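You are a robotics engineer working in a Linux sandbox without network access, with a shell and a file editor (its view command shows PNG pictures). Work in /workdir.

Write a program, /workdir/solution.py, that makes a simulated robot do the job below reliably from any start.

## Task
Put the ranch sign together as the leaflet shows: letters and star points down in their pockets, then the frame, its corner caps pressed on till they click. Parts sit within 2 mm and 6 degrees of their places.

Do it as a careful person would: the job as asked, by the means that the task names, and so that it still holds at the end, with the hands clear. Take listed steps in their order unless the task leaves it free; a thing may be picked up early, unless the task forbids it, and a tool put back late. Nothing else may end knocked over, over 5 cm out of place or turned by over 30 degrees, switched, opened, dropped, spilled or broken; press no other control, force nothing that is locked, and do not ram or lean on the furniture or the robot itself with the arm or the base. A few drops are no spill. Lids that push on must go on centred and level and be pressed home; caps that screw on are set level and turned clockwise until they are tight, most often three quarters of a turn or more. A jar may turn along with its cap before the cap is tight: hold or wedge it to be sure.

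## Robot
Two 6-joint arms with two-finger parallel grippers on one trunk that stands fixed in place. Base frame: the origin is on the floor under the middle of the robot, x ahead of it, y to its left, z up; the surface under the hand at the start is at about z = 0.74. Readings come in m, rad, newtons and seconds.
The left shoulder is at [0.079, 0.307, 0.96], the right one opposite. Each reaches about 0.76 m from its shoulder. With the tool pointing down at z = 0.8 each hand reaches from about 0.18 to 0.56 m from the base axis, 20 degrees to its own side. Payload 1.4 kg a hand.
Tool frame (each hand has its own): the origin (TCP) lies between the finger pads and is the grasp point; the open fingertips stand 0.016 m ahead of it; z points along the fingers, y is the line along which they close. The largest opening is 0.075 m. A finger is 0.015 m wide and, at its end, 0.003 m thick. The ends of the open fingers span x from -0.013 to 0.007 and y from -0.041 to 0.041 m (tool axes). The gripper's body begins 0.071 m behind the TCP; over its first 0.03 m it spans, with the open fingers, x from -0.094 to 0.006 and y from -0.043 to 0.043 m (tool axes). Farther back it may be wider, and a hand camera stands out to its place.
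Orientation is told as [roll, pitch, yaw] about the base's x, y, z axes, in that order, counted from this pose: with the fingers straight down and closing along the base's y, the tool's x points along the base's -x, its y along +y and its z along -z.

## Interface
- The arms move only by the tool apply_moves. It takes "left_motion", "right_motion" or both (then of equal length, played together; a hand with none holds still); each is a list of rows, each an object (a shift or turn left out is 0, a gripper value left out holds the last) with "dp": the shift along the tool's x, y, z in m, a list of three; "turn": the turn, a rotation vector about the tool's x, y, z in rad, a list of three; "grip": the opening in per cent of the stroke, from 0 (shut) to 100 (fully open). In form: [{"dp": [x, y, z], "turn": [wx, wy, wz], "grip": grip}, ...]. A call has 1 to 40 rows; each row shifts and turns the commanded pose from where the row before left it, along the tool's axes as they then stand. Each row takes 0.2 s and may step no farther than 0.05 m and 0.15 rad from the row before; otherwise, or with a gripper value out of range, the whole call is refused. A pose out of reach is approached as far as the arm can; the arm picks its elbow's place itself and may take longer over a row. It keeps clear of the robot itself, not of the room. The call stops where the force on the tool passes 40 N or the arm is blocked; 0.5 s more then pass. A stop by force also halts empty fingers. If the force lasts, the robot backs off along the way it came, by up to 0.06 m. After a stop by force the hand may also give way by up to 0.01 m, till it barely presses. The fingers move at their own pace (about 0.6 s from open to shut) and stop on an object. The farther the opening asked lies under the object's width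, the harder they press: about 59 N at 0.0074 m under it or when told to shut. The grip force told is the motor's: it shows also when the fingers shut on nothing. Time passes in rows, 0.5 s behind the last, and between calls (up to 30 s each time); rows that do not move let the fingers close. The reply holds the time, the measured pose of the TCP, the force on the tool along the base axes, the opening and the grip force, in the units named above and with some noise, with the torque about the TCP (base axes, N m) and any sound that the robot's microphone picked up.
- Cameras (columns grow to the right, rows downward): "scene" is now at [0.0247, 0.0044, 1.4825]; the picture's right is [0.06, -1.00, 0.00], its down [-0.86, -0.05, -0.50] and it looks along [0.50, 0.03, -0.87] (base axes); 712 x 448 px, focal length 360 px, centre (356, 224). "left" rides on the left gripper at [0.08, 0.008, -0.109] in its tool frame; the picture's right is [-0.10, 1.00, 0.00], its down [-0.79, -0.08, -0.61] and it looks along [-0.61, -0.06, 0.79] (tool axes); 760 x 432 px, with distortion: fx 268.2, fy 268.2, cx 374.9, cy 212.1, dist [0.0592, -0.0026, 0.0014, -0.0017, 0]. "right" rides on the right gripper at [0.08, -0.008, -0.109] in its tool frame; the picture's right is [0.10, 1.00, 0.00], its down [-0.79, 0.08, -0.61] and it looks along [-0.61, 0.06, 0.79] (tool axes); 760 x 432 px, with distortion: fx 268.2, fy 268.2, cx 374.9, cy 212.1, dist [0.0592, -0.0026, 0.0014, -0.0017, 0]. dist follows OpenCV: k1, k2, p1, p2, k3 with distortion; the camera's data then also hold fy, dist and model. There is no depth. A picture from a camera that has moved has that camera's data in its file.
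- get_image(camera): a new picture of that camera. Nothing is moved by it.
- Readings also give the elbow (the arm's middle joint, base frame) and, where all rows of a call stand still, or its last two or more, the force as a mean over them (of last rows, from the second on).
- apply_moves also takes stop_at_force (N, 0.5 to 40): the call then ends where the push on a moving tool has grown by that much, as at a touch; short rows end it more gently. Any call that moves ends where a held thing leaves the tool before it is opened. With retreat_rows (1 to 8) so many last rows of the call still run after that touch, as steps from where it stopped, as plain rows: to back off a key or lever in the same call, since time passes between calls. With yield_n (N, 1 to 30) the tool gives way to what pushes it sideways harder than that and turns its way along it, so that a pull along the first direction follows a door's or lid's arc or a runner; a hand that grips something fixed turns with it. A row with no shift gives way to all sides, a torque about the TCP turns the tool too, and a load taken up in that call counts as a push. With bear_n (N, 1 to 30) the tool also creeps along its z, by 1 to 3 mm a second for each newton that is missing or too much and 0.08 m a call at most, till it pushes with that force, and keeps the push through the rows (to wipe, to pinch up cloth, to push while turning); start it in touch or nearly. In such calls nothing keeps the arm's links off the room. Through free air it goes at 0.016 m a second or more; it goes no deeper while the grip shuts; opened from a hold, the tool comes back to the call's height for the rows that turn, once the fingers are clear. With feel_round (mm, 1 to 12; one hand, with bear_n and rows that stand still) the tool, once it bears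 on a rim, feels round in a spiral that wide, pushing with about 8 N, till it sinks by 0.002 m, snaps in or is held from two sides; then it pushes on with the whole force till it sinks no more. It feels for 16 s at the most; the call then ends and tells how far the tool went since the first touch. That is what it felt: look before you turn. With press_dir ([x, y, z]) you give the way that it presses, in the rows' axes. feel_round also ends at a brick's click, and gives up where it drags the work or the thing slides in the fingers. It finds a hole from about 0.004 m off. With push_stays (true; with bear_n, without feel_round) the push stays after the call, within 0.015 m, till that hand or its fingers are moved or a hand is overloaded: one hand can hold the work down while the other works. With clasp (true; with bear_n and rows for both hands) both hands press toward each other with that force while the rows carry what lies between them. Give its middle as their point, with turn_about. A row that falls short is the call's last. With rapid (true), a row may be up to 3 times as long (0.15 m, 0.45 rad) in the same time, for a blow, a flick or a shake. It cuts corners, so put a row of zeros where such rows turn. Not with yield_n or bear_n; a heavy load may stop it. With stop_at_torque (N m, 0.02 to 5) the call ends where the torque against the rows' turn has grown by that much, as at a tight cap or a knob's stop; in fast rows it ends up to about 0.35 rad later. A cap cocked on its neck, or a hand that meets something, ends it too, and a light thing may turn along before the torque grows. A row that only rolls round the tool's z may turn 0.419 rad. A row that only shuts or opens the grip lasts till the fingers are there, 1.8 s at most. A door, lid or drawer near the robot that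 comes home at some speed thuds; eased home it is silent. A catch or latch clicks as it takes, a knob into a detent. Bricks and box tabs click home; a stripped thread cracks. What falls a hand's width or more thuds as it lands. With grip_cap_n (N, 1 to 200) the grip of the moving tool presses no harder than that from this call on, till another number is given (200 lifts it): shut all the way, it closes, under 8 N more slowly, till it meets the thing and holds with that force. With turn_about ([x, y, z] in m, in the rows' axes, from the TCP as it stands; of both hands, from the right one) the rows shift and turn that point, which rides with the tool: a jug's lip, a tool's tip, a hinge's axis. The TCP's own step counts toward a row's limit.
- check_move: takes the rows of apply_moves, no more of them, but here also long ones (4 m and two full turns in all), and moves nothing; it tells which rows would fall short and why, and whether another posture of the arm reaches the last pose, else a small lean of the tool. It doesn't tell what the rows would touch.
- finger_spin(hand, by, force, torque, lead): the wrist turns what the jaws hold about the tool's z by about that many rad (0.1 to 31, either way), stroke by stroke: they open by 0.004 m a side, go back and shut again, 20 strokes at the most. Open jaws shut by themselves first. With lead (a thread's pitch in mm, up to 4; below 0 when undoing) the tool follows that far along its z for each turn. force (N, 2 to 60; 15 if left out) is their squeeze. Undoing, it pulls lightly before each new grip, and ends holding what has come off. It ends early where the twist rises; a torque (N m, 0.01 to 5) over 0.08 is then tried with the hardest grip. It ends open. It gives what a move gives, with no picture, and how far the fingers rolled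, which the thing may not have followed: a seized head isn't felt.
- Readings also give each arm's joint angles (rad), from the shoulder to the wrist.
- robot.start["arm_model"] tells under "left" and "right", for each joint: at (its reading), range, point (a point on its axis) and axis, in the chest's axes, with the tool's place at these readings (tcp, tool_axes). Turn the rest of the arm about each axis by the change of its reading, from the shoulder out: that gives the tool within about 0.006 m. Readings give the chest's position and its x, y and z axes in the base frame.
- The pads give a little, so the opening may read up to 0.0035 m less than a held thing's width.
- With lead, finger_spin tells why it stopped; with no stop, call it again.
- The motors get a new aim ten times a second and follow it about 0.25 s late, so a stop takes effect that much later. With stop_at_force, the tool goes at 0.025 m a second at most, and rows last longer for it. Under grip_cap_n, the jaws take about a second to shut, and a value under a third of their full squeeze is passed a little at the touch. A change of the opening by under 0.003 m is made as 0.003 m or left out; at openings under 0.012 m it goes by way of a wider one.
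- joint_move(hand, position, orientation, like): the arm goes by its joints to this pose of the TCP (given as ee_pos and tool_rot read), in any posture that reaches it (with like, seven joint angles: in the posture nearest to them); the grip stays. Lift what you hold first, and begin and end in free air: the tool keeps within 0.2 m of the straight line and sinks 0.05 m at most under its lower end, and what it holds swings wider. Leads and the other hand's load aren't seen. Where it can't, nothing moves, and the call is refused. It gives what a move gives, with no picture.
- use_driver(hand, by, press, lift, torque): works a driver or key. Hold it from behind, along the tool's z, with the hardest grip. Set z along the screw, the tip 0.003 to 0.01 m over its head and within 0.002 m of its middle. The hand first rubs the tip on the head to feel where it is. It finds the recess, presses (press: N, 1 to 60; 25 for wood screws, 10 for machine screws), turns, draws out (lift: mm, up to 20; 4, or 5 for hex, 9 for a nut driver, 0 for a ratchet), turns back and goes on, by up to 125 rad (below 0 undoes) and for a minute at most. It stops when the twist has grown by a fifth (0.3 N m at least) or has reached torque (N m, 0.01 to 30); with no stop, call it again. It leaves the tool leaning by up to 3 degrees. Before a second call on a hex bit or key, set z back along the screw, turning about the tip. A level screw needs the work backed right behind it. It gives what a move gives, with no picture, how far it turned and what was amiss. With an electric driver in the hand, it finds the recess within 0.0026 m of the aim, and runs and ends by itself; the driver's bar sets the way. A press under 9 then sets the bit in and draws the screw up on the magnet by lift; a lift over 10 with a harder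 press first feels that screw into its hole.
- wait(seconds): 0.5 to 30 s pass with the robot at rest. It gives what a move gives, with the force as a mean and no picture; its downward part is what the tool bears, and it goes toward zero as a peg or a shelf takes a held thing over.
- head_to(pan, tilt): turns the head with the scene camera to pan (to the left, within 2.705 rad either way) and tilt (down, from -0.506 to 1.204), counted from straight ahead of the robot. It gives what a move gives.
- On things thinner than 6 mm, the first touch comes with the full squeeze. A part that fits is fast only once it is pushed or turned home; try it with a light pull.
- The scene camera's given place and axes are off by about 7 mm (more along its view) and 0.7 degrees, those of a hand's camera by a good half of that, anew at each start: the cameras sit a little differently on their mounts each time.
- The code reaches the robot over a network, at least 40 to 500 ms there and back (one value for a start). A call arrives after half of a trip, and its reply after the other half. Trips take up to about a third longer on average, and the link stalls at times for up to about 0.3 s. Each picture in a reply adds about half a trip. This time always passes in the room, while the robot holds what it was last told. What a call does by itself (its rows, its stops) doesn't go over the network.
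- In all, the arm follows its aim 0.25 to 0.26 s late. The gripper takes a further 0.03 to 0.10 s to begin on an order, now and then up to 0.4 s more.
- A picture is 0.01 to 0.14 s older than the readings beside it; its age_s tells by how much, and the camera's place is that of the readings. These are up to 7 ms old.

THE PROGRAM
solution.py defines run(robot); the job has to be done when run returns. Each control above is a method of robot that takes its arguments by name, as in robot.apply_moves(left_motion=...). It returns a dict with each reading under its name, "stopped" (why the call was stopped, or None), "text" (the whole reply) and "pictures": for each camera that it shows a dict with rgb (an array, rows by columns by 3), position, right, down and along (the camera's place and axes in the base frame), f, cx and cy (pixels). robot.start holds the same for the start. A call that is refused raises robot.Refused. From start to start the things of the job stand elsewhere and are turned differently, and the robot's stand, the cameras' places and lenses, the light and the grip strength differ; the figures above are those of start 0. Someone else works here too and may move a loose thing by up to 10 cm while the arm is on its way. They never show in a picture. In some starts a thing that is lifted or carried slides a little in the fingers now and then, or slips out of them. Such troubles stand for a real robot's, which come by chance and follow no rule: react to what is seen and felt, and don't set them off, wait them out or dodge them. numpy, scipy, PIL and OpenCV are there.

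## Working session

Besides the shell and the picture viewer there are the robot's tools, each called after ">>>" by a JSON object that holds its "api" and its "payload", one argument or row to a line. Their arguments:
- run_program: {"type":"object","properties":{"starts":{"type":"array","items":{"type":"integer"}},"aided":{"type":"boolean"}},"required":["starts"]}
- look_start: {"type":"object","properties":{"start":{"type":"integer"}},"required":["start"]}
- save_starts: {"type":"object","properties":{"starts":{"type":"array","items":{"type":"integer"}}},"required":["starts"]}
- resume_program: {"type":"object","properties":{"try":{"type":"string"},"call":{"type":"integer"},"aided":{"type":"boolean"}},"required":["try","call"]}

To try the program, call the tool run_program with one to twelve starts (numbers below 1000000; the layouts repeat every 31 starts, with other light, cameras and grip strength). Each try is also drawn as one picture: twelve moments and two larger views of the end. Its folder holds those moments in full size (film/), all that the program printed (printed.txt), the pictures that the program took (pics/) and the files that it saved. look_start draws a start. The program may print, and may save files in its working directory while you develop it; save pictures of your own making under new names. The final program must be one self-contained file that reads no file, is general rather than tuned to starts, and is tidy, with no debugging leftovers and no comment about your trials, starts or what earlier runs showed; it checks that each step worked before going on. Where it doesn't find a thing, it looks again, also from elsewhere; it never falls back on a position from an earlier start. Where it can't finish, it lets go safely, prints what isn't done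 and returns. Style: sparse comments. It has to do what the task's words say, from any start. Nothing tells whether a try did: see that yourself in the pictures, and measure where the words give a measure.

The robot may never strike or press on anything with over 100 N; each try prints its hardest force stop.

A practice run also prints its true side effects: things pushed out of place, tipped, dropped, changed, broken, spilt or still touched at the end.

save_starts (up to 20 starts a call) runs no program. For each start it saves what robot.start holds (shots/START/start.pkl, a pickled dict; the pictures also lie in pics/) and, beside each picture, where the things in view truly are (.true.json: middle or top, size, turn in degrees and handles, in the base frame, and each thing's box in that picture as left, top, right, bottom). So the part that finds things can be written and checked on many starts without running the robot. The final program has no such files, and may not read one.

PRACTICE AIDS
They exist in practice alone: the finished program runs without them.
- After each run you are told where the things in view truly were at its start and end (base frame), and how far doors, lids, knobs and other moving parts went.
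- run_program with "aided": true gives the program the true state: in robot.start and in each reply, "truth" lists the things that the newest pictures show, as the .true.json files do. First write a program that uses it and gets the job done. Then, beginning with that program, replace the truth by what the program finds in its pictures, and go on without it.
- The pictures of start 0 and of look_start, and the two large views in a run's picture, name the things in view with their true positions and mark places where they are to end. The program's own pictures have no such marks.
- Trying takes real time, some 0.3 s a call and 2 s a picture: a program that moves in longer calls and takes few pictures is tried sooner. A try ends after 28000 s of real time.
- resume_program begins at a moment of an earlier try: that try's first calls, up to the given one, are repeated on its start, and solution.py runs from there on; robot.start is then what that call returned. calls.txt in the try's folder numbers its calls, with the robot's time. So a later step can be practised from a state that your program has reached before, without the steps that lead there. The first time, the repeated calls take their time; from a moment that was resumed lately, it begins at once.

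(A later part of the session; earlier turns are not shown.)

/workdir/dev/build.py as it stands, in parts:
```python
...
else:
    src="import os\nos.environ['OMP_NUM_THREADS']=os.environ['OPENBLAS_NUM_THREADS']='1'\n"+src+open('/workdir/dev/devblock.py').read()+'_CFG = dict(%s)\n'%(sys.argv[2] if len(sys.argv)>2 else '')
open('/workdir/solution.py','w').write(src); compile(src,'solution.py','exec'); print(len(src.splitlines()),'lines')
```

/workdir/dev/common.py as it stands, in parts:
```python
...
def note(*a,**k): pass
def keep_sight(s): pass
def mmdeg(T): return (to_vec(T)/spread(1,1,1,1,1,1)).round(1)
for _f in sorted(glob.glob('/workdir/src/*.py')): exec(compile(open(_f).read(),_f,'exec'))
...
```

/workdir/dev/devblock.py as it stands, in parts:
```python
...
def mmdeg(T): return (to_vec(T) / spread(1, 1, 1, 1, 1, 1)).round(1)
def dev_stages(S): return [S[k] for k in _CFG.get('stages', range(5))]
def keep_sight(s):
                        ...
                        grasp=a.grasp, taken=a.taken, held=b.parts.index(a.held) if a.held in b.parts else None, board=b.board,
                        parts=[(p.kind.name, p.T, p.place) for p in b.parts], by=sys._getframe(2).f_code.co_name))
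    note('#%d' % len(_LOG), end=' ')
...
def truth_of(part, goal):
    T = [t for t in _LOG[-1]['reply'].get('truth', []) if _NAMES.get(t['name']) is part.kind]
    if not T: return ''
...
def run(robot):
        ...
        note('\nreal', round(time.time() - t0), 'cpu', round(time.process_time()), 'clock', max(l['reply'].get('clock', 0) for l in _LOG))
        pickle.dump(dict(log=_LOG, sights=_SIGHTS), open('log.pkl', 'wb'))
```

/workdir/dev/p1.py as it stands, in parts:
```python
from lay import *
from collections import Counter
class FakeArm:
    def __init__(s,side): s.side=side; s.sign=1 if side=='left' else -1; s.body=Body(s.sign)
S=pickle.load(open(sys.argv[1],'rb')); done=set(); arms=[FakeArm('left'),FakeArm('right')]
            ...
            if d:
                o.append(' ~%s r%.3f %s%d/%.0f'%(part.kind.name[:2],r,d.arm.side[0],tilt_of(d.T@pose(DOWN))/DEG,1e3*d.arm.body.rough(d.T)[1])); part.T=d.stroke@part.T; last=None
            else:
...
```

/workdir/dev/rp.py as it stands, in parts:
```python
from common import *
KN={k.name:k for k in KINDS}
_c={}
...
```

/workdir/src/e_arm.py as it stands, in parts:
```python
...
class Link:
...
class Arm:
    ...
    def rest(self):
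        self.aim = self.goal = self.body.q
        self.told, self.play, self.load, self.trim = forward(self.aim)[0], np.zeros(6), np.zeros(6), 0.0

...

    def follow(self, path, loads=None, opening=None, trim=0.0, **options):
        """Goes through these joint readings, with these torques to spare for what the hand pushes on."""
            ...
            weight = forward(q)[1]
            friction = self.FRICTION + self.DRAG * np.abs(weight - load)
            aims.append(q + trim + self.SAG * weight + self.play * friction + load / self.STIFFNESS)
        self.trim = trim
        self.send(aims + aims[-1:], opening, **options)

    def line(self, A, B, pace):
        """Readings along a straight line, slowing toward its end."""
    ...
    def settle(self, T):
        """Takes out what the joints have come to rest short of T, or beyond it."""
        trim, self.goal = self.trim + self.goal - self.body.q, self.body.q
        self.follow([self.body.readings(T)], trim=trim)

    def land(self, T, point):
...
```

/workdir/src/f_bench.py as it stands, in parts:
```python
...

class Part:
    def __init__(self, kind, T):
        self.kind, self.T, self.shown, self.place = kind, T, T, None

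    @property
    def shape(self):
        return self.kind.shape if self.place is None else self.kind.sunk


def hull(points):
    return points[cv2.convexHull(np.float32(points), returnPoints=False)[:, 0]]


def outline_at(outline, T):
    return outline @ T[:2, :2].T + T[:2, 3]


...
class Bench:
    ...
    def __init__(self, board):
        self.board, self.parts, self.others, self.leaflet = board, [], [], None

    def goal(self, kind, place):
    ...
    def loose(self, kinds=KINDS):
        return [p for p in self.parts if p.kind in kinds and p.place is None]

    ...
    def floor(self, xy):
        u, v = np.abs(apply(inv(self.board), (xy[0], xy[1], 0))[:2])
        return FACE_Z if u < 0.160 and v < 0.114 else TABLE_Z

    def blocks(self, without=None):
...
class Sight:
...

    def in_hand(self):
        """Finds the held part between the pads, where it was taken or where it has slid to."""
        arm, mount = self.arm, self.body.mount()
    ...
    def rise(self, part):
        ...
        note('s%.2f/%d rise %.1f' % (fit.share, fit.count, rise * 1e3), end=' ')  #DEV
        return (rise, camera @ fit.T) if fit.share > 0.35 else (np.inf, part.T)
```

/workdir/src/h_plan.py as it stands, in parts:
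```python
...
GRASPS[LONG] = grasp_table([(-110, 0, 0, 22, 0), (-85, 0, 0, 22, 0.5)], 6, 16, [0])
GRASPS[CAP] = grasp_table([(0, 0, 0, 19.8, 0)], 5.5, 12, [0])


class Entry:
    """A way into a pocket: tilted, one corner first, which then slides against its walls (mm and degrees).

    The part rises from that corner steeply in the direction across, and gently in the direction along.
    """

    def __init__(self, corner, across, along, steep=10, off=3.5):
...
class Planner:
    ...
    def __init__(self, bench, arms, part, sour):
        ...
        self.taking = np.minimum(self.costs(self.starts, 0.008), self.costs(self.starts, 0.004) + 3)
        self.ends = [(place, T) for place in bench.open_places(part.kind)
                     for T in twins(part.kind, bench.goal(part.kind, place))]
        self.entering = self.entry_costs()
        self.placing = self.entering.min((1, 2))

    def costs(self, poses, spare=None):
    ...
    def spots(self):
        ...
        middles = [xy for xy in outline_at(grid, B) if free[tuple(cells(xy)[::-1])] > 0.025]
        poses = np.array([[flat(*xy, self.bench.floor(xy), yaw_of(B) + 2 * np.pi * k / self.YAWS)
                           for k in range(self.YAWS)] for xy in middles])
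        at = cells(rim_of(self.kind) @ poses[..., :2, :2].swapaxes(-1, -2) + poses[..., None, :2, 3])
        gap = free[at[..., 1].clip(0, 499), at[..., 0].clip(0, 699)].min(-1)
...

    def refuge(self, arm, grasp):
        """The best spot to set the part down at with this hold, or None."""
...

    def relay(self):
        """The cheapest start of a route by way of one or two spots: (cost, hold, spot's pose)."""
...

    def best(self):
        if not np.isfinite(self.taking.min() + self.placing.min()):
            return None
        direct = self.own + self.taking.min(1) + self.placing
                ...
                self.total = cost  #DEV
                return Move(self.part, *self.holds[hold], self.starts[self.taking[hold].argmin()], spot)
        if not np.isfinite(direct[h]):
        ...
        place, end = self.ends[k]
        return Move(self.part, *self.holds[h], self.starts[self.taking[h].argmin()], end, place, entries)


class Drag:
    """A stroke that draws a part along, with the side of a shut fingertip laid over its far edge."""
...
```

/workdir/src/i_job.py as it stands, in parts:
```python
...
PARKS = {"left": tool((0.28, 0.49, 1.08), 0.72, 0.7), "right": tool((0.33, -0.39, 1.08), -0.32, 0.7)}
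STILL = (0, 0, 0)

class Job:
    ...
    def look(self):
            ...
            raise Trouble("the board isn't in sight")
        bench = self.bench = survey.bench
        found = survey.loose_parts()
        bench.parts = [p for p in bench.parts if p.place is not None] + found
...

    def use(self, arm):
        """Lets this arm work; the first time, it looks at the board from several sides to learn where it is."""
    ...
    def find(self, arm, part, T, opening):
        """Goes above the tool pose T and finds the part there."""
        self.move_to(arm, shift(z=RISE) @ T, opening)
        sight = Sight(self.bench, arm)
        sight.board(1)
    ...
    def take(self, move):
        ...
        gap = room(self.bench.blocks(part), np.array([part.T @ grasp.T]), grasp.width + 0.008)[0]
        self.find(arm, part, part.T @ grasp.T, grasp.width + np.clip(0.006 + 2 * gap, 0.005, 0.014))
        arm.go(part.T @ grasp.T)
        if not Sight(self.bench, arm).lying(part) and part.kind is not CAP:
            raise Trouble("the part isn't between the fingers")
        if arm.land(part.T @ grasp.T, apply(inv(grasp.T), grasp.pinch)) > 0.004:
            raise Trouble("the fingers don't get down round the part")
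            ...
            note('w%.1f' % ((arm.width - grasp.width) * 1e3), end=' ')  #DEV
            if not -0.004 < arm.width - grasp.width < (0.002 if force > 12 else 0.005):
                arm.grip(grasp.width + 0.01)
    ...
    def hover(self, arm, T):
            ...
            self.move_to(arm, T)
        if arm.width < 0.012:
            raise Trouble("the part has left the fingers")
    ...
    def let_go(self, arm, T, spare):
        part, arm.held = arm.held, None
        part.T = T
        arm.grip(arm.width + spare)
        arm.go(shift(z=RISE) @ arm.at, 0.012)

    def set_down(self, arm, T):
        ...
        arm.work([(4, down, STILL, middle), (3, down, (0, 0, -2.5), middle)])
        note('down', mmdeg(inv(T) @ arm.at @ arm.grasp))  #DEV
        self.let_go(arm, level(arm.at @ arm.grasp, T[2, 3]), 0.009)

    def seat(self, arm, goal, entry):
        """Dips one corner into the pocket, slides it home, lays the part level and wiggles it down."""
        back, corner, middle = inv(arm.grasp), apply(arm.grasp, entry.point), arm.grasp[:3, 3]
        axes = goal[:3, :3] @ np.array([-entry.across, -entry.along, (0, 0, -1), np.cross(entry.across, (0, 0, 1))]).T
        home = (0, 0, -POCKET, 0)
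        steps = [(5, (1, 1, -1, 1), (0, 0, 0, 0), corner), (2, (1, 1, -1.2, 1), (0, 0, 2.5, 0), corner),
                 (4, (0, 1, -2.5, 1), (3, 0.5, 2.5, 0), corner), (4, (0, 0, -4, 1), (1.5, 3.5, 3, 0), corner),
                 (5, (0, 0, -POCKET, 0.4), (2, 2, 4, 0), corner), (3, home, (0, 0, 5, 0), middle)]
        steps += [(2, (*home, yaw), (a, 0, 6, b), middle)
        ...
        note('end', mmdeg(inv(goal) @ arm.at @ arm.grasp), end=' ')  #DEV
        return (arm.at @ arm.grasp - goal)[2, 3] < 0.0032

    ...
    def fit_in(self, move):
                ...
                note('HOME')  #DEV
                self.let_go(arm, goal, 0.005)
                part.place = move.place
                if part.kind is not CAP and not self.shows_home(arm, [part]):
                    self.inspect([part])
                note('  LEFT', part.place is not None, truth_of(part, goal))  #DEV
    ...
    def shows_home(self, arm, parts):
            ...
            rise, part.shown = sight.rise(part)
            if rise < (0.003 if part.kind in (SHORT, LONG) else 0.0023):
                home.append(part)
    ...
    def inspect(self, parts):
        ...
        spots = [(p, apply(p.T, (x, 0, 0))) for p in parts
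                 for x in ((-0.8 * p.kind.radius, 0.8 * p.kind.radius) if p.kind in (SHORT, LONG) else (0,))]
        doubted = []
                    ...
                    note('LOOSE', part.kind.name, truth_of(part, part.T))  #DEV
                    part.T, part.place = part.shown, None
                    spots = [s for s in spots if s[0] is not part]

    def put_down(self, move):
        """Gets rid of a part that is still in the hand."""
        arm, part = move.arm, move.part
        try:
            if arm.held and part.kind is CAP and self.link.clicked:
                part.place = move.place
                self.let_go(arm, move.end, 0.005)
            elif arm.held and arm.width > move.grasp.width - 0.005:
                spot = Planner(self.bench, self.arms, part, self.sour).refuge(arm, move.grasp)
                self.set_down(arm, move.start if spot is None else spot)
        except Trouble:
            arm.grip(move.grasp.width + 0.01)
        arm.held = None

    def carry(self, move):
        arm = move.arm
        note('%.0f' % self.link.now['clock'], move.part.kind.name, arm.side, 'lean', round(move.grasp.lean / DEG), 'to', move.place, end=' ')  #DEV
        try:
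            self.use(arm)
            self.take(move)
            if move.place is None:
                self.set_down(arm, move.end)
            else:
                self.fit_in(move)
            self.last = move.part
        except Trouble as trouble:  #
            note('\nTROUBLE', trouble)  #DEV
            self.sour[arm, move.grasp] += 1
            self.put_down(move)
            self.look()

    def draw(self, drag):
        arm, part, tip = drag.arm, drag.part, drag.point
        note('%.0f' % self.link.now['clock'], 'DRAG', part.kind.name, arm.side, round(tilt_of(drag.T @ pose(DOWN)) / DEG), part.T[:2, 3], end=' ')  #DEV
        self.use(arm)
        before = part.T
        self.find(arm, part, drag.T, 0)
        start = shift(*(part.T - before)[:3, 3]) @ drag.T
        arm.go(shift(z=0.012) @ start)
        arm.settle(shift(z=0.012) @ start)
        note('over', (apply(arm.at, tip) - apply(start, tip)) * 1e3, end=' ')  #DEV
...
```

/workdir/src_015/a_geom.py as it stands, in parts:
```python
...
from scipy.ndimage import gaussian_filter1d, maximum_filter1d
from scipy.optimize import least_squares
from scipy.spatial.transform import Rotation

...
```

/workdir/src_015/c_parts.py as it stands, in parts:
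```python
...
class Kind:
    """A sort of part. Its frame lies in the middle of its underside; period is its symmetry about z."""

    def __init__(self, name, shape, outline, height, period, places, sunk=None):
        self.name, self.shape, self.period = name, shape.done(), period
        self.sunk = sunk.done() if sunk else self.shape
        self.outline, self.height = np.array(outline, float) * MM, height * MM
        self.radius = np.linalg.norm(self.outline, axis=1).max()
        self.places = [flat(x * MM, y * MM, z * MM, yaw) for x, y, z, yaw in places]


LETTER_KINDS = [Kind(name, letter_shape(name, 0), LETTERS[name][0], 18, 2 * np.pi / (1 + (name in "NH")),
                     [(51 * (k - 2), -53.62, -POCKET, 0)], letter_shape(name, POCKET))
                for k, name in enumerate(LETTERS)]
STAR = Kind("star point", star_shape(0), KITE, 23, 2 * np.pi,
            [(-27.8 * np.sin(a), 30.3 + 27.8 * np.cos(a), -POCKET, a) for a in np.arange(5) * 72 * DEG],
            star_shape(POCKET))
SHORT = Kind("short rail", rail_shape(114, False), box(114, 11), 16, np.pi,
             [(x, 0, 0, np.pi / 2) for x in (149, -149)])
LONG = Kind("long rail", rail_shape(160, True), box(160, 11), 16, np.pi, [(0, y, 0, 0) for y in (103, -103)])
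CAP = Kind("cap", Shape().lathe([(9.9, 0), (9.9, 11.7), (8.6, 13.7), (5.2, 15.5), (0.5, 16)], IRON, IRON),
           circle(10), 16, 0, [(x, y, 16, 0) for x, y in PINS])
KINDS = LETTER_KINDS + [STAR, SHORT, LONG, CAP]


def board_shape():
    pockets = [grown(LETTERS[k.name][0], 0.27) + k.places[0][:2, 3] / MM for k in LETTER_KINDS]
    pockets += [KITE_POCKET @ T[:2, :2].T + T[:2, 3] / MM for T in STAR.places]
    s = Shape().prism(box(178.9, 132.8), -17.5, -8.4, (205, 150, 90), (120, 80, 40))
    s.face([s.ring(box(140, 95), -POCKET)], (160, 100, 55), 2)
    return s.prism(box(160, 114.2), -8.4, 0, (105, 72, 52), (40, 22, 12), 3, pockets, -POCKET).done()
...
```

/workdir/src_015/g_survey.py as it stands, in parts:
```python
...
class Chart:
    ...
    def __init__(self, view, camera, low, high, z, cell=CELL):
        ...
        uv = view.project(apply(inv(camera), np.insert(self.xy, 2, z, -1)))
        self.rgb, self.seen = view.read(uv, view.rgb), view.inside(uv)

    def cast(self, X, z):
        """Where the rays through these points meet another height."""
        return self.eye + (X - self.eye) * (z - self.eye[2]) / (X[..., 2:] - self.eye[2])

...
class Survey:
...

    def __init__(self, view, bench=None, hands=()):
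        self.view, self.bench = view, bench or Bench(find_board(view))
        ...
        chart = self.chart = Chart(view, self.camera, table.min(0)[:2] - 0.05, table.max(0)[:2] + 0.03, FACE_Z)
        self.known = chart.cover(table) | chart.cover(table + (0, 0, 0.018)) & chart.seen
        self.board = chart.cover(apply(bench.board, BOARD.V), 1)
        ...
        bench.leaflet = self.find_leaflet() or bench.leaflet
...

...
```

View /workdir/view/a.png

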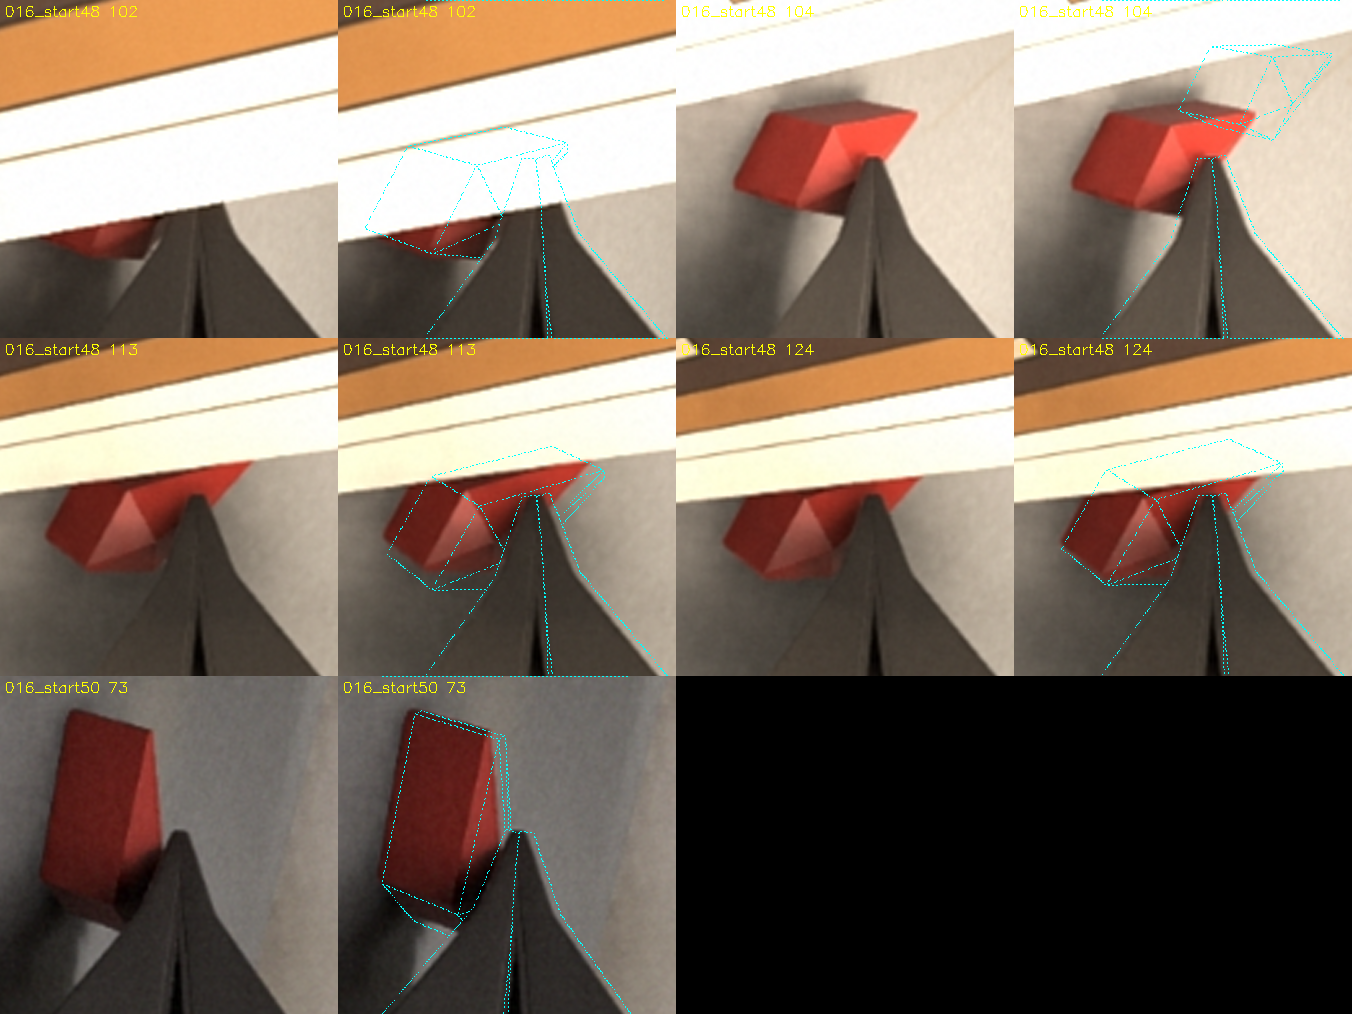

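```bash
cd /workdir; cp -r src src_016; cd dev; cat ed.py; cat > e1.py <<'E'
from ed import *
# ---- parts
sub('c_parts',
('''    """A sort of part. Its frame lies in the middle of its underside; period is its symmetry about z."""

    def __init__(self, name, shape, outline, height, period, places, sunk=None):
        self.name, self.shape, self.period = name, shape.done(), period
''','''    """A sort of part. Its frame lies in the middle of its underside; period is its symmetry about z."""

    def __init__(self, name, shape, outline, height, period, places=(), sunk=None):
        self.name, self.shape, self.period, self.whole = name, shape.done(), period, self
'''),
('''        self.places = [flat(x * MM, y * MM, z * MM, yaw) for x, y, z, yaw in places]
''','''        self.places = [flat(x * MM, y * MM, z * MM, yaw) for x, y, z, yaw in places]
        moments = cv2.moments(np.float32(outline))
        self.hub = np.array([moments["m10"], moments["m01"], 0]) / moments["m00"] * MM


def hull(points):
    return points[cv2.convexHull(np.float32(points), returnPoints=False)[:, 0]]


def tumbled(kind, down, onward, pinch, period=2 * np.pi):
    """The part lying with the side down underneath. Rolled over toward its -x, it gets to lie on the side onward."""
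    z = -np.array(down) / norm(down)
    y = np.cross(onward, z) / norm(np.cross(onward, z))
    R, shape = np.array([np.cross(y, z), y, z]), Shape()
    V = kind.shape.V @ R.T
    origin = np.r_[(V.min(0) + V.max(0))[:2] / 2, V[:, 2].min()]
    shape.V, shape.faces = V - origin, list(kind.shape.faces)
    shape.face([list(np.flatnonzero(kind.shape.V[:, 2] == 0)[::-1])], shape.faces[0][1], 0)
    lie = Kind(kind.name, shape, hull(shape.V[:, :2] / MM), shape.V[:, 2].max() / MM, period)
    lie.whole, lie.pinch = kind, (R @ pinch - origin / MM)[1]
    return lie
'''),
('''KINDS = LETTER_KINDS + [STAR, SHORT, LONG, CAP]
''','''KINDS = LETTER_KINDS + [STAR, SHORT, LONG, CAP]
RAILS = (SHORT, LONG)
TUMBLED = [tumbled(CAP, (1, 0, 0), (0, 0, -1), (0, 0, 8)), tumbled(CAP, (0, 0, 1), (1, 0, 0), (0, 0, 8), 0)]
TUMBLED += [tumbled(STAR, down, onward, (0, -8.2, 20)) for s in (-1, 1) for down, onward in (
    ((0.955 * s, 0.296, 0), (0, 0, -1)), ((0.434 * s, 0.134, 0.891), (0.955 * s, 0.296, 0)))]
'''))
# ---- arm
sub('e_arm',
('self.told, self.play, self.load, self.trim = forward(self.aim)[0], np.zeros(6), np.zeros(6), 0.0',
 'self.told, self.play, self.load, self.trim = forward(self.aim)[0], np.zeros(6), np.zeros(6), (0, 0)'),
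('def follow(self, path, loads=None, opening=None, trim=0.0, **options):','def follow(self, path, loads=None, opening=None, trim=(0, 0), **options):'),
('''            friction = self.FRICTION + self.DRAG * np.abs(weight - load)
            aims.append(q + trim + self.SAG''','''            friction = self.FRICTION + self.DRAG * np.abs(weight - load) + trim[1]
            aims.append(q + trim[0] + self.SAG'''),
('''        self.send(aims + aims[-1:], opening, **options)
''','''        self.send(aims + aims[-1:], opening, **options)
        keep_rest(self, len(path))  #DEV
'''),
('''        """Takes out what the joints have come to rest short of T, or beyond it."""
        trim, self.goal = self.trim + self.goal - self.body.q, self.body.q
        self.follow([self.body.readings(T)], trim=trim)
''','''        """Takes out what the joints have come to rest off their goal; load and friction share the blame."""
        half, self.goal = (self.goal - self.body.q) / 2, self.body.q
        self.follow([self.body.readings(T)], trim=(self.trim[0] + half, self.trim[1] + half * self.play))
'''))
# ---- bench
sub('f_bench',
('''class Part:
    def __init__(self, kind, T):
        self.kind, self.T, self.shown, self.place = kind, T, T, None
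''','''class Part:
    """A part is sure once a hand has seen or set it close by, and doubted while it may have tumbled."""

    def __init__(self, kind, T):
        self.kind, self.T, self.shown, self.place = kind, T, T, None
        self.sure, self.doubted = False, False
'''),
('''def hull(points):
    return points[cv2.convexHull(np.float32(points), returnPoints=False)[:, 0]]


''',''),
('''        self.board, self.parts, self.others, self.leaflet = board, [], [], None
''','''        self.board, self.parts, self.others, self.leaflet, self.ruled_out = board, [], [], None, []
'''),
('if p.kind in kinds and p.place is None]','if p.kind.whole in kinds and p.place is None]'),
('''        return FACE_Z if u < 0.160 and v < 0.114 else TABLE_Z
''','''        tops = [p.T[2, 3] + p.kind.height for p in self.parts if p.place is not None and p.kind in RAILS
                and (np.abs(apply(inv(p.T), (xy[0], xy[1], 0))[:2]) < p.kind.outline.max(0)).all()]
        return max(tops + [FACE_Z if u < 0.160 and v < 0.114 else TABLE_Z])
'''),
('''    def in_hand(self):
''','''    def recognise(self, part):
        """Tries each way that the part may lie or lean, and takes on the one that shows best."""
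        camera, whole, floor = self.body.camera(), part.kind.whole, self.bench.floor(part.T[:2, 3])
        step, turn = (np.pi, 2) if whole in RAILS else (30 * DEG, 12)

        def attempt(kind, T, lift, tilt):
            part.kind, part.T = kind, T
            sigma = spread(5, 5, lift, tilt, tilt / (1 + 3 * (whole in RAILS)), turn if kind.period else 0.01)
            fit = self.fit([part], inv(camera) @ T, sigma, (20, 8, 3, 2))
            return fit.share * fit.count / (fit.count + 15), kind, camera @ fit.T

        start = level(part.T, floor)
        tries = [attempt(kind, start @ pose(rz(yaw)), 2, 1.5) for kind in [whole] + TUMBLED if kind.whole is whole
                 for yaw in np.arange(0, kind.period or 1e-6, step)]
        tries.sort(key=lambda row: -row[0])
        score, kind, T = tries[0]
        T = level(T, floor)
        note('r', [(round(s, 2), ([whole] + TUMBLED).index(k)) for s, k, _ in tries[:4]], end=' ')  #DEV
        if score < 0.66:
            leaning = max((attempt(k, shift(z=up) @ U, 5, 12) for _, k, U in tries[:4] for up in (0, 0.008)), key=lambda row: row[0])
            note('lean %.2f' % leaning[0], round(tilt_of(leaning[2]) / DEG), end=' ')  #DEV
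            if leaning[0] > score + 0.08:
                score, kind, T = leaning
        part.kind, part.T = kind, T
        return score > 0.42

    def in_hand(self):
'''),
('if fit.share > 0.35 else (np.inf, part.T)','if fit.share > (0.35 if kind in RAILS else 0.52) else (np.inf, part.T)'))
# ---- survey
cut('g_survey','    def __init__(self, view, bench=None, hands=()):','        bench = self.bench\n        table','''    def __init__(self, view, bench=None, hands=(), camera=None, kinds=KINDS):
        self.view, self.bench, self.kinds = view, bench or Bench(find_board(view)), kinds
        self.camera = self.aim_camera(bench is None) if camera is None else camera
        if self.camera is None:
            return
''')
sub('g_survey',
('self.known = chart.cover(table) | chart.cover(table + (0, 0, 0.018)) & chart.seen','self.known = (chart.cover(table) | chart.cover(table + (0, 0, 0.018))) & chart.seen'),
('''        bench.leaflet = self.find_leaflet() or bench.leaflet
''','''        if camera is None:
            bench.leaflet = self.find_leaflet() or bench.leaflet
'''),
('''            if part.place is not None:
                self.known &= ~chart.cover''','''            if part.kind.whole in kinds:
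                self.known &= ~chart.cover'''),
('''        self.rgb, self.seen = view.read(uv, view.rgb), view.inside(uv)
''','''        self.rgb, self.seen = view.read(uv.clip(-1e4, 1e4), view.rgb), view.inside(uv)
'''),
('''            kind = part.kind
            if score < 0.45 or sum(p.kind is kind for p in parts) + len(self.bench.placed(kind)) >= len(kind.places):
                continue
''','''            kind = part.kind
            if (score < 0.45 or kind not in self.kinds or any(alike(p, part) for p in self.bench.ruled_out)
                    or sum(p.kind.whole is kind for p in parts + self.bench.parts) >= len(kind.places)):
                continue
'''))
sub('f_bench',('''def outline_at(outline, T):''','''def alike(a, b):
    return a.kind.whole is b.kind.whole and norm((a.T - b.T)[:2, 3]) < 0.015


def outline_at(outline, T):'''))
E
grep -n "def sub" -A12 ed.py | head -5
```

```text
def path(p): return p if p.startswith('/') else '/workdir/src/'+p+('' if p.endswith('.py') else '.py')
def sub(p,*pairs):
    p=path(p); s=open(p).read()
    for a,b in pairs:
        if s.count(a)!=1: print('!!! MISS',p,s.count(a),a[:90]); continue
        s=s.replace(a,b)
    open(p,'w').write(s)
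def cut(p,a,b,new):
    p=path(p); s=open(p).read(); i=s.index(a); j=s.index(b,i+1) if b else len(s)
    open(p,'w').write(s[:i]+new+s[j:])
2:def sub(p,*pairs):
3-    p=path(p); s=open(p).read()
4-    for a,b in pairs:
5-        if s.count(a)!=1: print('!!! MISS',p,s.count(a),a[:90]); continue
6-        s=s.replace(a,b)
```

```bash
cd /workdir/dev; cat >> e1.py <<'E'
sub('g_survey',('''        return self.eye + (X - self.eye) * (z - self.eye[2]) / (X[..., 2:] - self.eye[2])''',
'''        return self.eye + (X - self.eye) * (self.eye[2] - z) / np.maximum(self.eye[2] - X[..., 2:], 0.02)'''))
# ---- planner
sub('h_plan',
('''GRASPS[CAP] = grasp_table([(0, 0, 0, 19.8, 0)], 5.5, 12, [0])
''','''GRASPS[CAP] = grasp_table([(0, 0, 0, 19.8, 0)], 5.5, 12, [0])
GRASPS.update({lie: grasp_table([(0, lie.pinch, 90, np.ptp(lie.outline[:, 0]) / MM, 0)], 5, 16) for lie in TUMBLED})


def rolled(lie):
    """A tumbled part's pose when it is held past its balance, with its edge or the finger under it just down."""
    R = ry(-62 * DEG)
    return pose(R, (0.012, 0, -(np.vstack([lie.shape.V, (lie.outline[:, 0].min() - 0.004, 0, 0.005)]) @ R[2]).min()))
'''),
('''        self.ends = [(place, T) for place in bench.open_places(part.kind)
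                     for T in twins(part.kind, bench.goal(part.kind, place))]
        self.entering = self.entry_costs()
        self.placing = self.entering.min((1, 2))
''','''        if part.kind not in TUMBLED:
            self.ends = [(place, T) for place in bench.open_places(part.kind)
                         for T in twins(part.kind, bench.goal(part.kind, place))]
            self.entering = self.entry_costs()
            self.placing = self.entering.min((1, 2))
'''),
('''        poses = np.array([[flat(*xy, self.bench.floor(xy), yaw_of(B) + 2 * np.pi * k / self.YAWS)
                           for k in range(self.YAWS)] for xy in middles])
''','''        turns = np.array([pose(rz(yaw_of(B) + 2 * np.pi * k / self.YAWS)) for k in range(self.YAWS)])
        poses = np.array([shift(*xy, self.bench.floor(xy)) @ turns for xy in middles])
'''))
cut('h_plan','    def refuge(self','    def relay(self','''    def refuge(self, first, attitude=np.eye(4)):
        """The best hold, given a first cost for each, and the pose to let the part go in with it; or None."""
        poses, unhandy = self.spots()
        poses = poses @ attitude
        cost = self.costs(poses) + unhandy + first[:, None, None]
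        order = np.argsort(cost, None)[:np.isfinite(cost).sum()]
        for k in range(0, min(len(order), 6000), 300):
            h, spot, yaw = np.unravel_index(order[k:k + 300], cost.shape)
            gaps = room(self.blocks, poses[spot, yaw] @ self.tools[h], self.widths[h] + 0.008)
            total = cost[h, spot, yaw] + crowding(gaps)
            if np.isfinite(total.min()):
                return h[total.argmin()], poses[spot, yaw][total.argmin()]

''')
sub('h_plan',
('''    def best(self):
        if not np.isfinite(self.taking.min() + self.placing.min()):
''','''    def move(self, hold, *end):
        return Move(self.part, *self.holds[hold], self.starts[self.taking[hold].argmin()], *end)

    def best(self):
        self.total = 0  #DEV
        if self.kind in TUMBLED:
            way = self.refuge(self.own + self.taking.min(1), rolled(self.kind))
            return way and self.move(*way)
        if not np.isfinite(self.taking.min() + self.placing.min()):
'''),
('return Move(self.part, *self.holds[hold], self.starts[self.taking[hold].argmin()], spot)','return self.move(hold, spot)'),
('return Move(self.part, *self.holds[h], self.starts[self.taking[h].argmin()], end, place, entries)','return self.move(h, end, place, entries)'))
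cut('h_plan','class Drag:',None,'''def hidden(blocks, arm, T, point):
    """Whether something tall stands between the hand's camera and a point."""
    X = np.linspace((T @ arm.body.lens)[:3, 3], point, 16)
    return any(block.gap(X).min() < 0.004 for block in blocks if block.top > CEILING)


class Drag:
    """A stroke that draws a part along, with the back of a shut fingertip laid over its far edge."""

    WEDGE = 9.4 * DEG

    def __init__(self, part, arm, heading, length, lean, side, beyond):
        self.part, self.arm, self.out, self.stroke = part, arm, rz(heading)[:, 0], shift(*-length * rz(heading)[:, 0])
        kind, slope = part.kind, np.tan(np.pi / 2 - lean - self.WEDGE)
        ridges = np.linspace(*kind.shape.V[kind.shape.edges[:, :2].T], 17).reshape(-1, 3)
        ahead, aside, up = ((ridges - kind.hub) @ part.T[:3, :3].T @ rz(heading)).T
        k = np.argmax(up + slope * ahead - 0.08 * np.abs(aside))
        self.touch, self.point = ridges[k], np.array([-1.4, 2.8 * side, 15.5]) * MM
        self.hand = tool(beyond * (self.out - (0, 0, slope)), heading + side * np.pi / 2, 0, -side * lean) @ shift(*-self.point)
        tips = Block(kind.outline, 0).beside(self.touch - 0.6 * up[k] * self.out @ part.T[:3, :3]) > 0
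        self.cost = (lean / (35 * DEG)) ** 2 + (aside[k] / 0.008) ** 2 + 2 * tips + 600 * (0.006 - beyond)

    @property
    def start(self):
        return shift(*apply(self.part.T, self.touch)) @ self.hand


def best_drag(bench, arms, part):
    """The stroke that best brings a part within reach and into the open, or None."""
    blocks, ways, middle = bench.blocks(part), [], part.T[:3, 3]
    rim, table = np.insert(rim_of(part.kind), 2, 0.002, 1), Block(outline_at(TABLE, bench.board), 0)
    for heading, length in product(np.arange(0, 360, 10) * DEG, (0.05, 0.028)):
        path = np.array([shift(*-s * rz(heading)[:, 0]) for s in np.linspace(0, length, 5)])
        X = np.array([apply(T @ part.T, rim) for T in path])
        gaps = np.min([block.gap(X).min(1) for block in blocks if block.top > middle[2]], 0)
        if gaps.min() < min(gaps[0], 0.002) - MM or table.beside(X[-1]).max() > -0.01:
            continue
        if len({bench.floor(apply(T, middle)) for T in path}) > 1:
            continue
        for arm in arms:
            way = (middle - arm.body.shoulder)[:2]
            if way @ rz(heading)[:2, 0] < norm(way) - max(2 * (0.78 - norm(way)), 0.1):
                continue
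            far = norm((apply(path[-1], middle) - arm.body.shoulder)[:2])
            cost = 3 * max(1 - gaps[-1] / 0.025, 0) ** 2 + 100 * max(far - 0.5, 0) + 20 * (0.05 - length)
            for lean, side, beyond in product(np.array([30, 40, 47, 52, 56, 60, 63, 66]) * DEG, (-1, 1), (0.006, 0.0035)):
                drag = Drag(part, arm, heading, length, lean, side, beyond)
                effort = strain(arm, path @ drag.start, 0.001).max()
                if np.isfinite(effort):
                    ways.append((cost + effort + drag.cost + crowding(room(blocks, path @ drag.start, 0).min())
                                 + 2 * hidden(blocks, arm, drag.start, middle), drag))
    cost, drag = min(ways, key=lambda way: way[0], default=(np.inf, None))
    return drag if np.isfinite(cost) else None


def viewpoint(bench, arms, busy, point, used=()):
    """An arm and a tool pose from which its camera looks aslant at a point, not from the sides used before."""
    ways, blocks = [], bench.blocks()
    for arm, turn, lean in product(arms, (0, 0.8, -0.8), (0, 20, 35, 45, 55)):
        way = point - arm.body.shoulder
        T = tool(point, np.arctan2(way[1], way[0]) + turn, lean * DEG) @ shift(0.02, 0, -0.075)
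        cost = strain(arm, T) + crowding(room(blocks, T[None], STROKE)[0] - 0.01) + 4 * hidden(blocks, arm, T, point)
        cost += abs(turn) + abs(lean - 20) / 30 + 3 * (arm is not busy)
        ways.append((cost + 4 * any(norm(to_vec(inv(T) @ U)[3:]) < 0.6 for U in used), arm, T))
    cost, arm, T = min(ways, key=lambda way: way[0])
    if not np.isfinite(cost):
        raise Trouble("no hand gets a view of the part")
    return arm, T
''')
sub('a_geom',('from collections import Counter\n','from collections import Counter\nfrom itertools import product\n'),('from scipy.optimize import least_squares\n',''))

# ---- job
cut('i_job','STILL = (0, 0, 0)','    def use(self','''HEAD_TURNS = ((0.0, 0.95), (0.25, 1.0), (-0.25, 0.9))
STILL = (0, 0, 0)
MISHAPS = (Trouble, ValueError, IndexError, cv2.error)


class Job:
    def __init__(self, robot):
        self.link = Link(robot)
        self.arms = [Arm(self.link, side) for side in PARKS]
        self.bench, self.busy, self.last, self.stale = None, None, None, True
        self.ready, self.sour, self.setbacks = set(), Counter(), []

    def move_to(self, arm, T, opening=None):
        arm.travel(T, self.bench.blocks(arm.held), opening)

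    def park(self):
        if self.busy:
            self.move_to(self.busy, PARKS[self.busy.side])
        self.busy = None

    def look(self):
        """Finds the loose parts anew with the head's camera. Those that have moved are doubted."""
        self.park()
        hands = [apply(arm.at, HAND_POINTS + HAND_OPENS * arm.width) for arm in self.arms]
        first, trusted = self.bench is None, []
        if not first:
            trusted = [p for p in self.bench.loose() if not p.doubted]
            self.bench.parts = [p for p in self.bench.parts if p.place is not None or p.sure]
        for pan, tilt in HEAD_TURNS:
            self.link.call("head_to", pan=pan, tilt=tilt)
            survey = Survey(self.link.picture("scene"), self.bench, hands)
            if survey.camera is not None:
                break
        else:
            raise Trouble("the board isn't in sight")
        bench, found = survey.bench, survey.loose_parts()
        for part in found:
            part.doubted = not first and not any(alike(part, p) for p in trusted)
        bench.parts += found
        bench.others = survey.obstacles(bench.parts)
        self.bench, self.stale = bench, False
        note('look', bench.board[:2, 3], len(bench.parts), len(bench.others), bool(bench.leaflet), [(p.kind.name, round(float(p.score), 2), p.doubted) for p in found if p.score < 0.7 or p.doubted])  #DEV

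    def search(self, kinds):
        """Looks over the table with the hands' cameras for parts that the head's camera doesn't show."""
        for arm in sorted(self.arms, key=lambda arm: arm is not self.busy):
            self.use(arm)
            for far, heading, lean in ((0.34, -0.5, 0), (0.38, 0.15, 0), (0.5, -0.2, 0.4)):
                spot = arm.body.shoulder + rz(heading * arm.sign) @ (far, 0, -0.03)
                self.move_to(arm, tool(spot, heading * arm.sign, lean), 0)
                sight = Sight(self.bench, arm)
                sight.board(1)
                hand = apply(arm.at, np.vstack([shape.V for shape in sight.hand]))
                found = Survey(sight.view, self.bench, [hand], arm.body.camera(), kinds).loose_parts()
                note('search', [(p.kind.name, round(float(p.score), 2), p.T[:2, 3]) for p in found])  #DEV
                for part in found:
                    part.doubted = True
                self.bench.parts += found
                if found:
                    return
        self.bench.ruled_out, self.stale = [], True

    def examine(self, part):
        """Sees from close by how a doubted part lies, or rules it out."""
        used, guess = [], Part(part.kind, part.T)
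        note('%.0f' % self.link.now['clock'], 'EXAMINE', part.kind.name, part.T[:2, 3], end=' ')  #DEV
        self.setbacks.append(guess)
        for _ in range(2):
            arm, T = viewpoint(self.bench, self.arms, self.busy, part.T[:3, 3], used)
            self.use(arm)
            self.move_to(arm, T, STROKE)
            sight = Sight(self.bench, arm)
            sight.board(1)
            if sight.recognise(part):
                note('is', ([part.kind.whole] + TUMBLED).index(part.kind), truth_of(part, part.T))  #DEV
                part.sure, part.doubted = True, False
                return
            part.kind, part.T, used = guess.kind, guess.T, [T]
        note('RULED OUT', truth_of(part, part.T))  #DEV
        self.bench.parts.remove(part)
        self.bench.ruled_out.append(guess)
        self.stale = True

''')
sub('i_job',
('''        """Goes above the tool pose T and finds the part there."""
        self.move_to(arm, shift(z=RISE) @ T, opening)
''','''        """Goes to the tool pose T and finds the part from there."""
        self.move_to(arm, T, opening)
'''),
('''        self.find(arm, part, part.T @ grasp.T, grasp.width + np.clip(0.006 + 2 * gap, 0.005, 0.014))
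        arm.go(part.T @ grasp.T)
        if not Sight(self.bench, arm).lying(part) and part.kind is not CAP:
            raise Trouble("the part isn't between the fingers")
''','''        self.find(arm, part, shift(z=RISE) @ part.T @ grasp.T, grasp.width + np.clip(0.006 + 2 * gap, 0.005, 0.014))
        arm.go(part.T @ grasp.T)
        Sight(self.bench, arm).lying(part)
'''),
('''            if not -0.004 < arm.width - grasp.width < (0.002 if force > 12 else 0.005):''',
'''            if not -0.004 - 0.003 * (part.kind in TUMBLED) < arm.width - grasp.width < (0.002 if force > 12 else 0.005):'''),
('        if arm.width < 0.012:','        if arm.width < 0.009:'),
('''        part.T = T
        arm.grip(arm.width + spare)
        arm.go(shift(z=RISE) @ arm.at, 0.012)
''','''        part.T, part.sure = T, True
        arm.grip(arm.width + spare)
        arm.go(shift(*RISE * T[:3, 2]) @ arm.at, 0.012)
'''),
('''        note('down', mmdeg(inv(T) @ arm.at @ arm.grasp))  #DEV
        self.let_go(arm, level(arm.at @ arm.grasp, T[2, 3]), 0.009)
''','''        note('down', mmdeg(inv(T) @ arm.at @ arm.grasp))  #DEV
        if tilt_of(T) < 0.1:
            self.let_go(arm, level(arm.at @ arm.grasp, T[2, 3]), 0.009)
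        else:
            part = arm.held
            self.let_go(arm, T, 0.006)
            self.doubt(part)

    def doubt(self, part):
        part.sure, part.doubted, self.stale = False, True, True
'''),
("        return (arm.at @ arm.grasp - goal)[2, 3] < 0.0032","        return (arm.at @ arm.grasp - goal)[2, 3] < (0.002 if arm.held.kind is STAR else 0.0032)"),
('''                self.let_go(arm, goal, 0.005)
                part.place = move.place
''','''                part.place = move.place
                self.let_go(arm, goal, 0.005)
'''),
('if rise < (0.003 if part.kind in (SHORT, LONG) else 0.0023):','if rise < (0.003 if part.kind in RAILS else 0.0023):'),
('if p.kind in (SHORT, LONG) else (0,))]','if p.kind in RAILS else (0,))]'),
('part.T, part.place = part.shown, None','part.T, part.place, part.doubted = part.shown, None, True'))
cut('i_job','    def put_down(self',None,'''    def put_down(self, move):
        """Gets rid of a part that is still in the hand."""
        arm, part = move.arm, move.part
        try:
            if part.kind is CAP and self.link.clicked:
                part.place = move.place
                self.let_go(arm, move.end, 0.005)
            elif arm.width > move.grasp.width - 0.007:
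                planner = Planner(self.bench, self.arms, part, self.sour)
                way = planner.refuge(np.where([hold == (arm, move.grasp) for hold in planner.holds], 0, np.inf))
                self.set_down(arm, way[1] if way else move.start)
        except MISHAPS:
            arm.grip(move.grasp.width + 0.01)
        finally:
            arm.held = None

    def carry(self, move):
        arm, part = move.arm, move.part
        note('%.0f' % self.link.now['clock'], part.kind.name, arm.side, 'lean', round(move.grasp.lean / DEG), 'to', move.place, end=' ')  #DEV
        self.use(arm)
        try:
            self.take(move)
            if move.place is None:
                self.set_down(arm, move.end)
            else:
                self.fit_in(move)
            self.last = part
        except MISHAPS:
            note('\\nTROUBLE', *mishap())  #DEV
            self.sour[arm, move.grasp] += 2
            if arm.held:
                self.put_down(move)
            if part.place is None:
                self.doubt(part)
            self.stale = True

    def draw(self, drag):
        arm, part, tip = drag.arm, drag.part, drag.point
        note('%.0f' % self.link.now['clock'], 'DRAG', part.kind.name, arm.side, round(tilt_of(drag.hand @ pose(DOWN)) / DEG), part.T[:2, 3], drag.touch * 1e3, end=' ')  #DEV
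        self.use(arm)
        try:
            self.find(arm, part, viewpoint(self.bench, [arm], arm, part.T[:3, 3])[1], 0)
            self.move_to(arm, shift(z=0.03) @ drag.start)
            Sight(self.bench, arm).lying(part)
            arm.go(shift(z=0.01) @ drag.start)
            Sight(self.bench, arm).lying(part)
            arm.settle(shift(z=0.01) @ drag.start)
            note('over', (apply(arm.at, tip) - apply(drag.start, tip)) * 1e3, end=' ')  #DEV
            down = np.array([0, 0, -2.0])
            arm.work([(4, drag.start, STILL, tip), (2, drag.start, down, tip)])
            note('on', (apply(arm.at, tip) - apply(drag.start, tip)) * 1e3, end=' ')  #DEV
            Sight(self.bench, arm)  #DEV
            arm.work([(14, drag.stroke @ drag.start, down - drag.out, tip)])
            note('off', (apply(arm.at, tip) - apply(drag.start, tip)) * 1e3)  #DEV
            Sight(self.bench, arm)  #DEV
            arm.go(shift(*RISE * np.array([0, 0, 1]) + 0.004 * drag.out) @ arm.at, 0.012)
        finally:
            self.doubt(part)

    def advance(self, kinds):
        """Takes one step with the handiest loose part of these kinds."""
        bench = self.bench
        tried = {p: sum(alike(p, spot) for spot in self.setbacks) for p in bench.loose(kinds)}
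        parts = sorted(tried, key=lambda p: (tried[p] // 3, p is not self.last, p.T[2, 3] < FACE_Z - 0.01,
                                             KINDS.index(p.kind.whole), norm((p.T - bench.board)[:2, 3])))
        for part in parts:
            if part.doubted:
                return self.examine(part)
            move = tried[part] % 5 != 4 and Planner(bench, self.arms, part, self.sour).best()
            if move:
                return self.carry(move)
        for part in parts:
            drag = best_drag(bench, self.arms, part)
            if drag:
                return self.draw(drag)
        for part in parts:
            self.doubt(part)
        if not parts:
            self.search(kinds)

    def complete(self, kinds):
        """Works till all parts of these kinds show home."""
        checked, self.stale = False, True
        for _ in range(8 * sum(len(kind.places) for kind in kinds) + 12):
            try:
                if self.stale:
                    self.look()
                if self.bench.lacking(kinds):
                    checked = False
                    self.advance(kinds)
                elif checked or kinds == [CAP]:
                    return True
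                else:
                    self.inspect([p for kind in kinds for p in self.bench.placed(kind).values()])
                    checked = True
            except MISHAPS:
                note('\\nTROUBLE!', *mishap())  #DEV
                self.stale = True
        return False

    def run(self):
        for arm in self.arms:
            try:
                arm.jump(PARKS[arm.side])
            except Trouble:
                arm.go(PARKS[arm.side], 0.04)
        done = all(self.complete(kinds) for kinds in dev_stages(STAGES))
        for _ in range(3):
            with suppress(*MISHAPS):
                self.park()
        if not done:
            lacking = Counter(kind.name for kind in (self.bench.lacking(KINDS) if self.bench else KINDS))
            print("Not done. Still to be placed:", ", ".join(f"{name} x{n}" for name, n in lacking.items()) or "none, but unchecked")


def run(robot):
    Job(robot).run()
''')
sub('a_geom',('from itertools import product\n','from contextlib import suppress\nfrom itertools import product\n'))
sub('/workdir/dev/devblock.py',('def dev_stages','''def mishap():
    e = sys.exc_info()[1]
    return (str(e)[:110],) if isinstance(e, Trouble) else (traceback.format_exc(),)
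_RESTS = []
def keep_rest(a, n): _RESTS.append((a.side, n, a.goal.copy(), a.play.copy(), a.load.copy(), np.array([np.zeros(6) + t for t in a.trim]), a.body.q.copy(), bool(a.held), len(_LOG)))
def dev_stages'''),('sights=_SIGHTS)','sights=_SIGHTS, rests=_RESTS)'),("_NAMES.get(t['name']) is part.kind]","_NAMES.get(t['name']) is part.kind.whole]"),
("parts=[(p.kind.name, p.T, p.place) for p in b.parts]","parts=[((KINDS + TUMBLED).index(p.kind), p.T, p.place) for p in b.parts]"))
sub('/workdir/dev/rp.py',("KN={k.name:k for k in KINDS}","KN={k.name:k for k in KINDS}; KN.update(enumerate(KINDS+TUMBLED))"))
sub('/workdir/dev/common.py',("def keep_sight(s): pass","def keep_sight(s): pass\ndef keep_rest(*a): pass"))
sub('/workdir/dev/p1.py',("d.T@pose","d.start@pose"),("rough(d.T)","rough(d.start)"))
E
python e1.py; grep -n least_squares ../src/*.py; python - <<'E'
from common import *
for k in TUMBLED: print(k.name,np.ptp(k.outline,0).round(4),round(k.height,4),round(k.pinch,1),k.hub,rolled(k)[:3,3])
print(STAR.hub)
E
time python p1.py surveys.pkl "[0,2,3,6,7,11,17,18,19,26,29]"
```

```text
cap [0.016  0.0198] 0.0198 0.0 [-0.0005  0.      0.    ] [0.012  0.     0.0082]
cap [0.0198 0.0198] 0.016 0.0 [0. 0. 0.] [0.012  0.     0.0099]
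star point [0.0228 0.045 ] 0.0207 8.1 [-0.0013  0.0004  0.    ] [0.012  0.     0.0113]
star point [0.0264 0.045 ] 0.025 8.1 [-0.0019  0.0011  0.    ] [0.012  0.     0.0128]
star point [0.0228 0.045 ] 0.0207 -8.1 [-0.0013 -0.0004  0.    ] [0.012  0.     0.0113]
star point [0.0264 0.045 ] 0.025 -8.1 [-0.0019 -0.0011  0.    ] [0.012  0.     0.0128]
[ 0.     -0.0017  0.    ]
0 25 4s  R:R0L0 A:R10L0 N:R28 C:L0 H:R10 st:R20L0 st:L20 st:R0L10 st:R41L10 ~st r0.657 r40/26 st:R41L20 sh:L0 sh:L10 lo:L0 lo:L10b3 ca:L41(6) ca:R0 ca:R35 ca:R0L-15
11 25 4s  R:R0L0 A:R28L0 N:R28 C:L0 H:R10 st:L0 st:R0L20 st:R28L0 st:R0L10 ~st r0.741 r63/6 ~st r0.692 r51/18 st:R46L20 sh:L0 sh:L10 lo:L10 lo:L20b3 ca:R0 ca:L0 ca:R35 ca:R0L-15
17 24 4s  R:R0L0 A:L28 N:L10 C:L0 H:R20 st:L10 st:L10 st:R0L10 st:R0L10 ~st r0.734 r63/3 ~st r0.690 r47/21 st:R46L10 sh:L0 sh:L10 lo:L0 lo:L0b5 ca:R35 ca:R35L0 ca:R0L20 ca:R41
19 21 7s  R:R35 A:L0 N:R41R10 C:R0 H:R0 st:R28 st:R28 st:R35 ~st r0.739 r59/10 ~st r0.693 r47/19 ~st r0.645 r40/46 ~st r0.596 r29/55 st:R-15L28 sh:L0 sh:L20R0 lo:L0 lo:L28b5 ca:R0 ca:R20 ca:R28 ~ca r0.689 r47/21 ca:R41L28
2 21 5s  R:R28 A:R10 N:R10 C:R0 H:R0 st:L0 st:R0L10 st:R41L10 st:R-15 ~st r0.712 r51/10 ~st r0.664 r40/19 ~st r0.615 r29/32 st:R35 sh:L0 sh:L10 lo:L0 lo:L10 ca:R0 ca:R0 ca:R28 ca:R0L0
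26 23 2s  R:R20L-15 A:R28 N:R28 C:L0 H:R10 st:L0 st:L20 st:R0L10 st:R0L10 ~st r0.699 r59/41 st:R46L20 sh:L0 sh:L10 lo:L0 lo:L10b3 ca:R0 ca:L28 ca:R46 ca:R46L20
6 22 5s  N:R10 C:R0 H:R0 ~R r0.710 r56/11 ~R r0.660 r47/38 R:R35 ~A r0.663 r40/19 A:R46R10 st:R28 st:R28 st:R28 st:R0L28 st:R28 sh:L0 sh:L0R0 lo:L0 lo:L28b5 ca:R35 ca:R0 ca:R41 ca:R0L20
7 25 7s  R:R20L0 A:R20L0 N:L10 C:L10 ~H r0.646 r40/22 H:R35 st:R35L28 st:L35 st:L41 st:R0L28 ~st r0.728 r66/30 st:R46(10)L41 sh:L10 sh:L20 lo:L0 ~lo r0.699 l51/22 ~lo r0.654 l40/33 ~lo r0.610 l40/27 lo:L20(7)b17 ca:R0 ca:R0L0 ca:R41 ca:R35L35
18 24 4s  R:R0L0 A:L10 N:R35 C:L0 ~H r0.686 r56/23 H:R46L0 st:R20L0 st:L10 st:R0L0 st:R0L10 st:R0L10 sh:L0 sh:L0 lo:L0 lo:L10b3 ca:R35 ca:L-15 ca:L28 ~ca r0.713 r56/23 ca:R46
29 24 4s  N:R28 C:R20 H:R10 ~R r0.700 r56/22 R:R46L0 st:R10L0 st:L20 st:R35L20 st:R10L0 st:R20L20 sh:L0 sh:L10 lo:L0 lo:L10b5 ca:R0 ca:R28 ca:R0L0 ca:R0L20
3 21 5s  R:R20 A:R0 N:R0 C:R10 H:R0 st:R0 st:R20 st:R0 st:R20R20 ~st r0.658 r40/33 ~st r0.610 r29/46 st:R41R20 sh:L0 sh:L28 lo:L0 lo:L20 ca:R0 ca:R0 ca:R20 ca:R0L0
real	1m8.815s
user	1m6.065s
sys	0m0.308s
```

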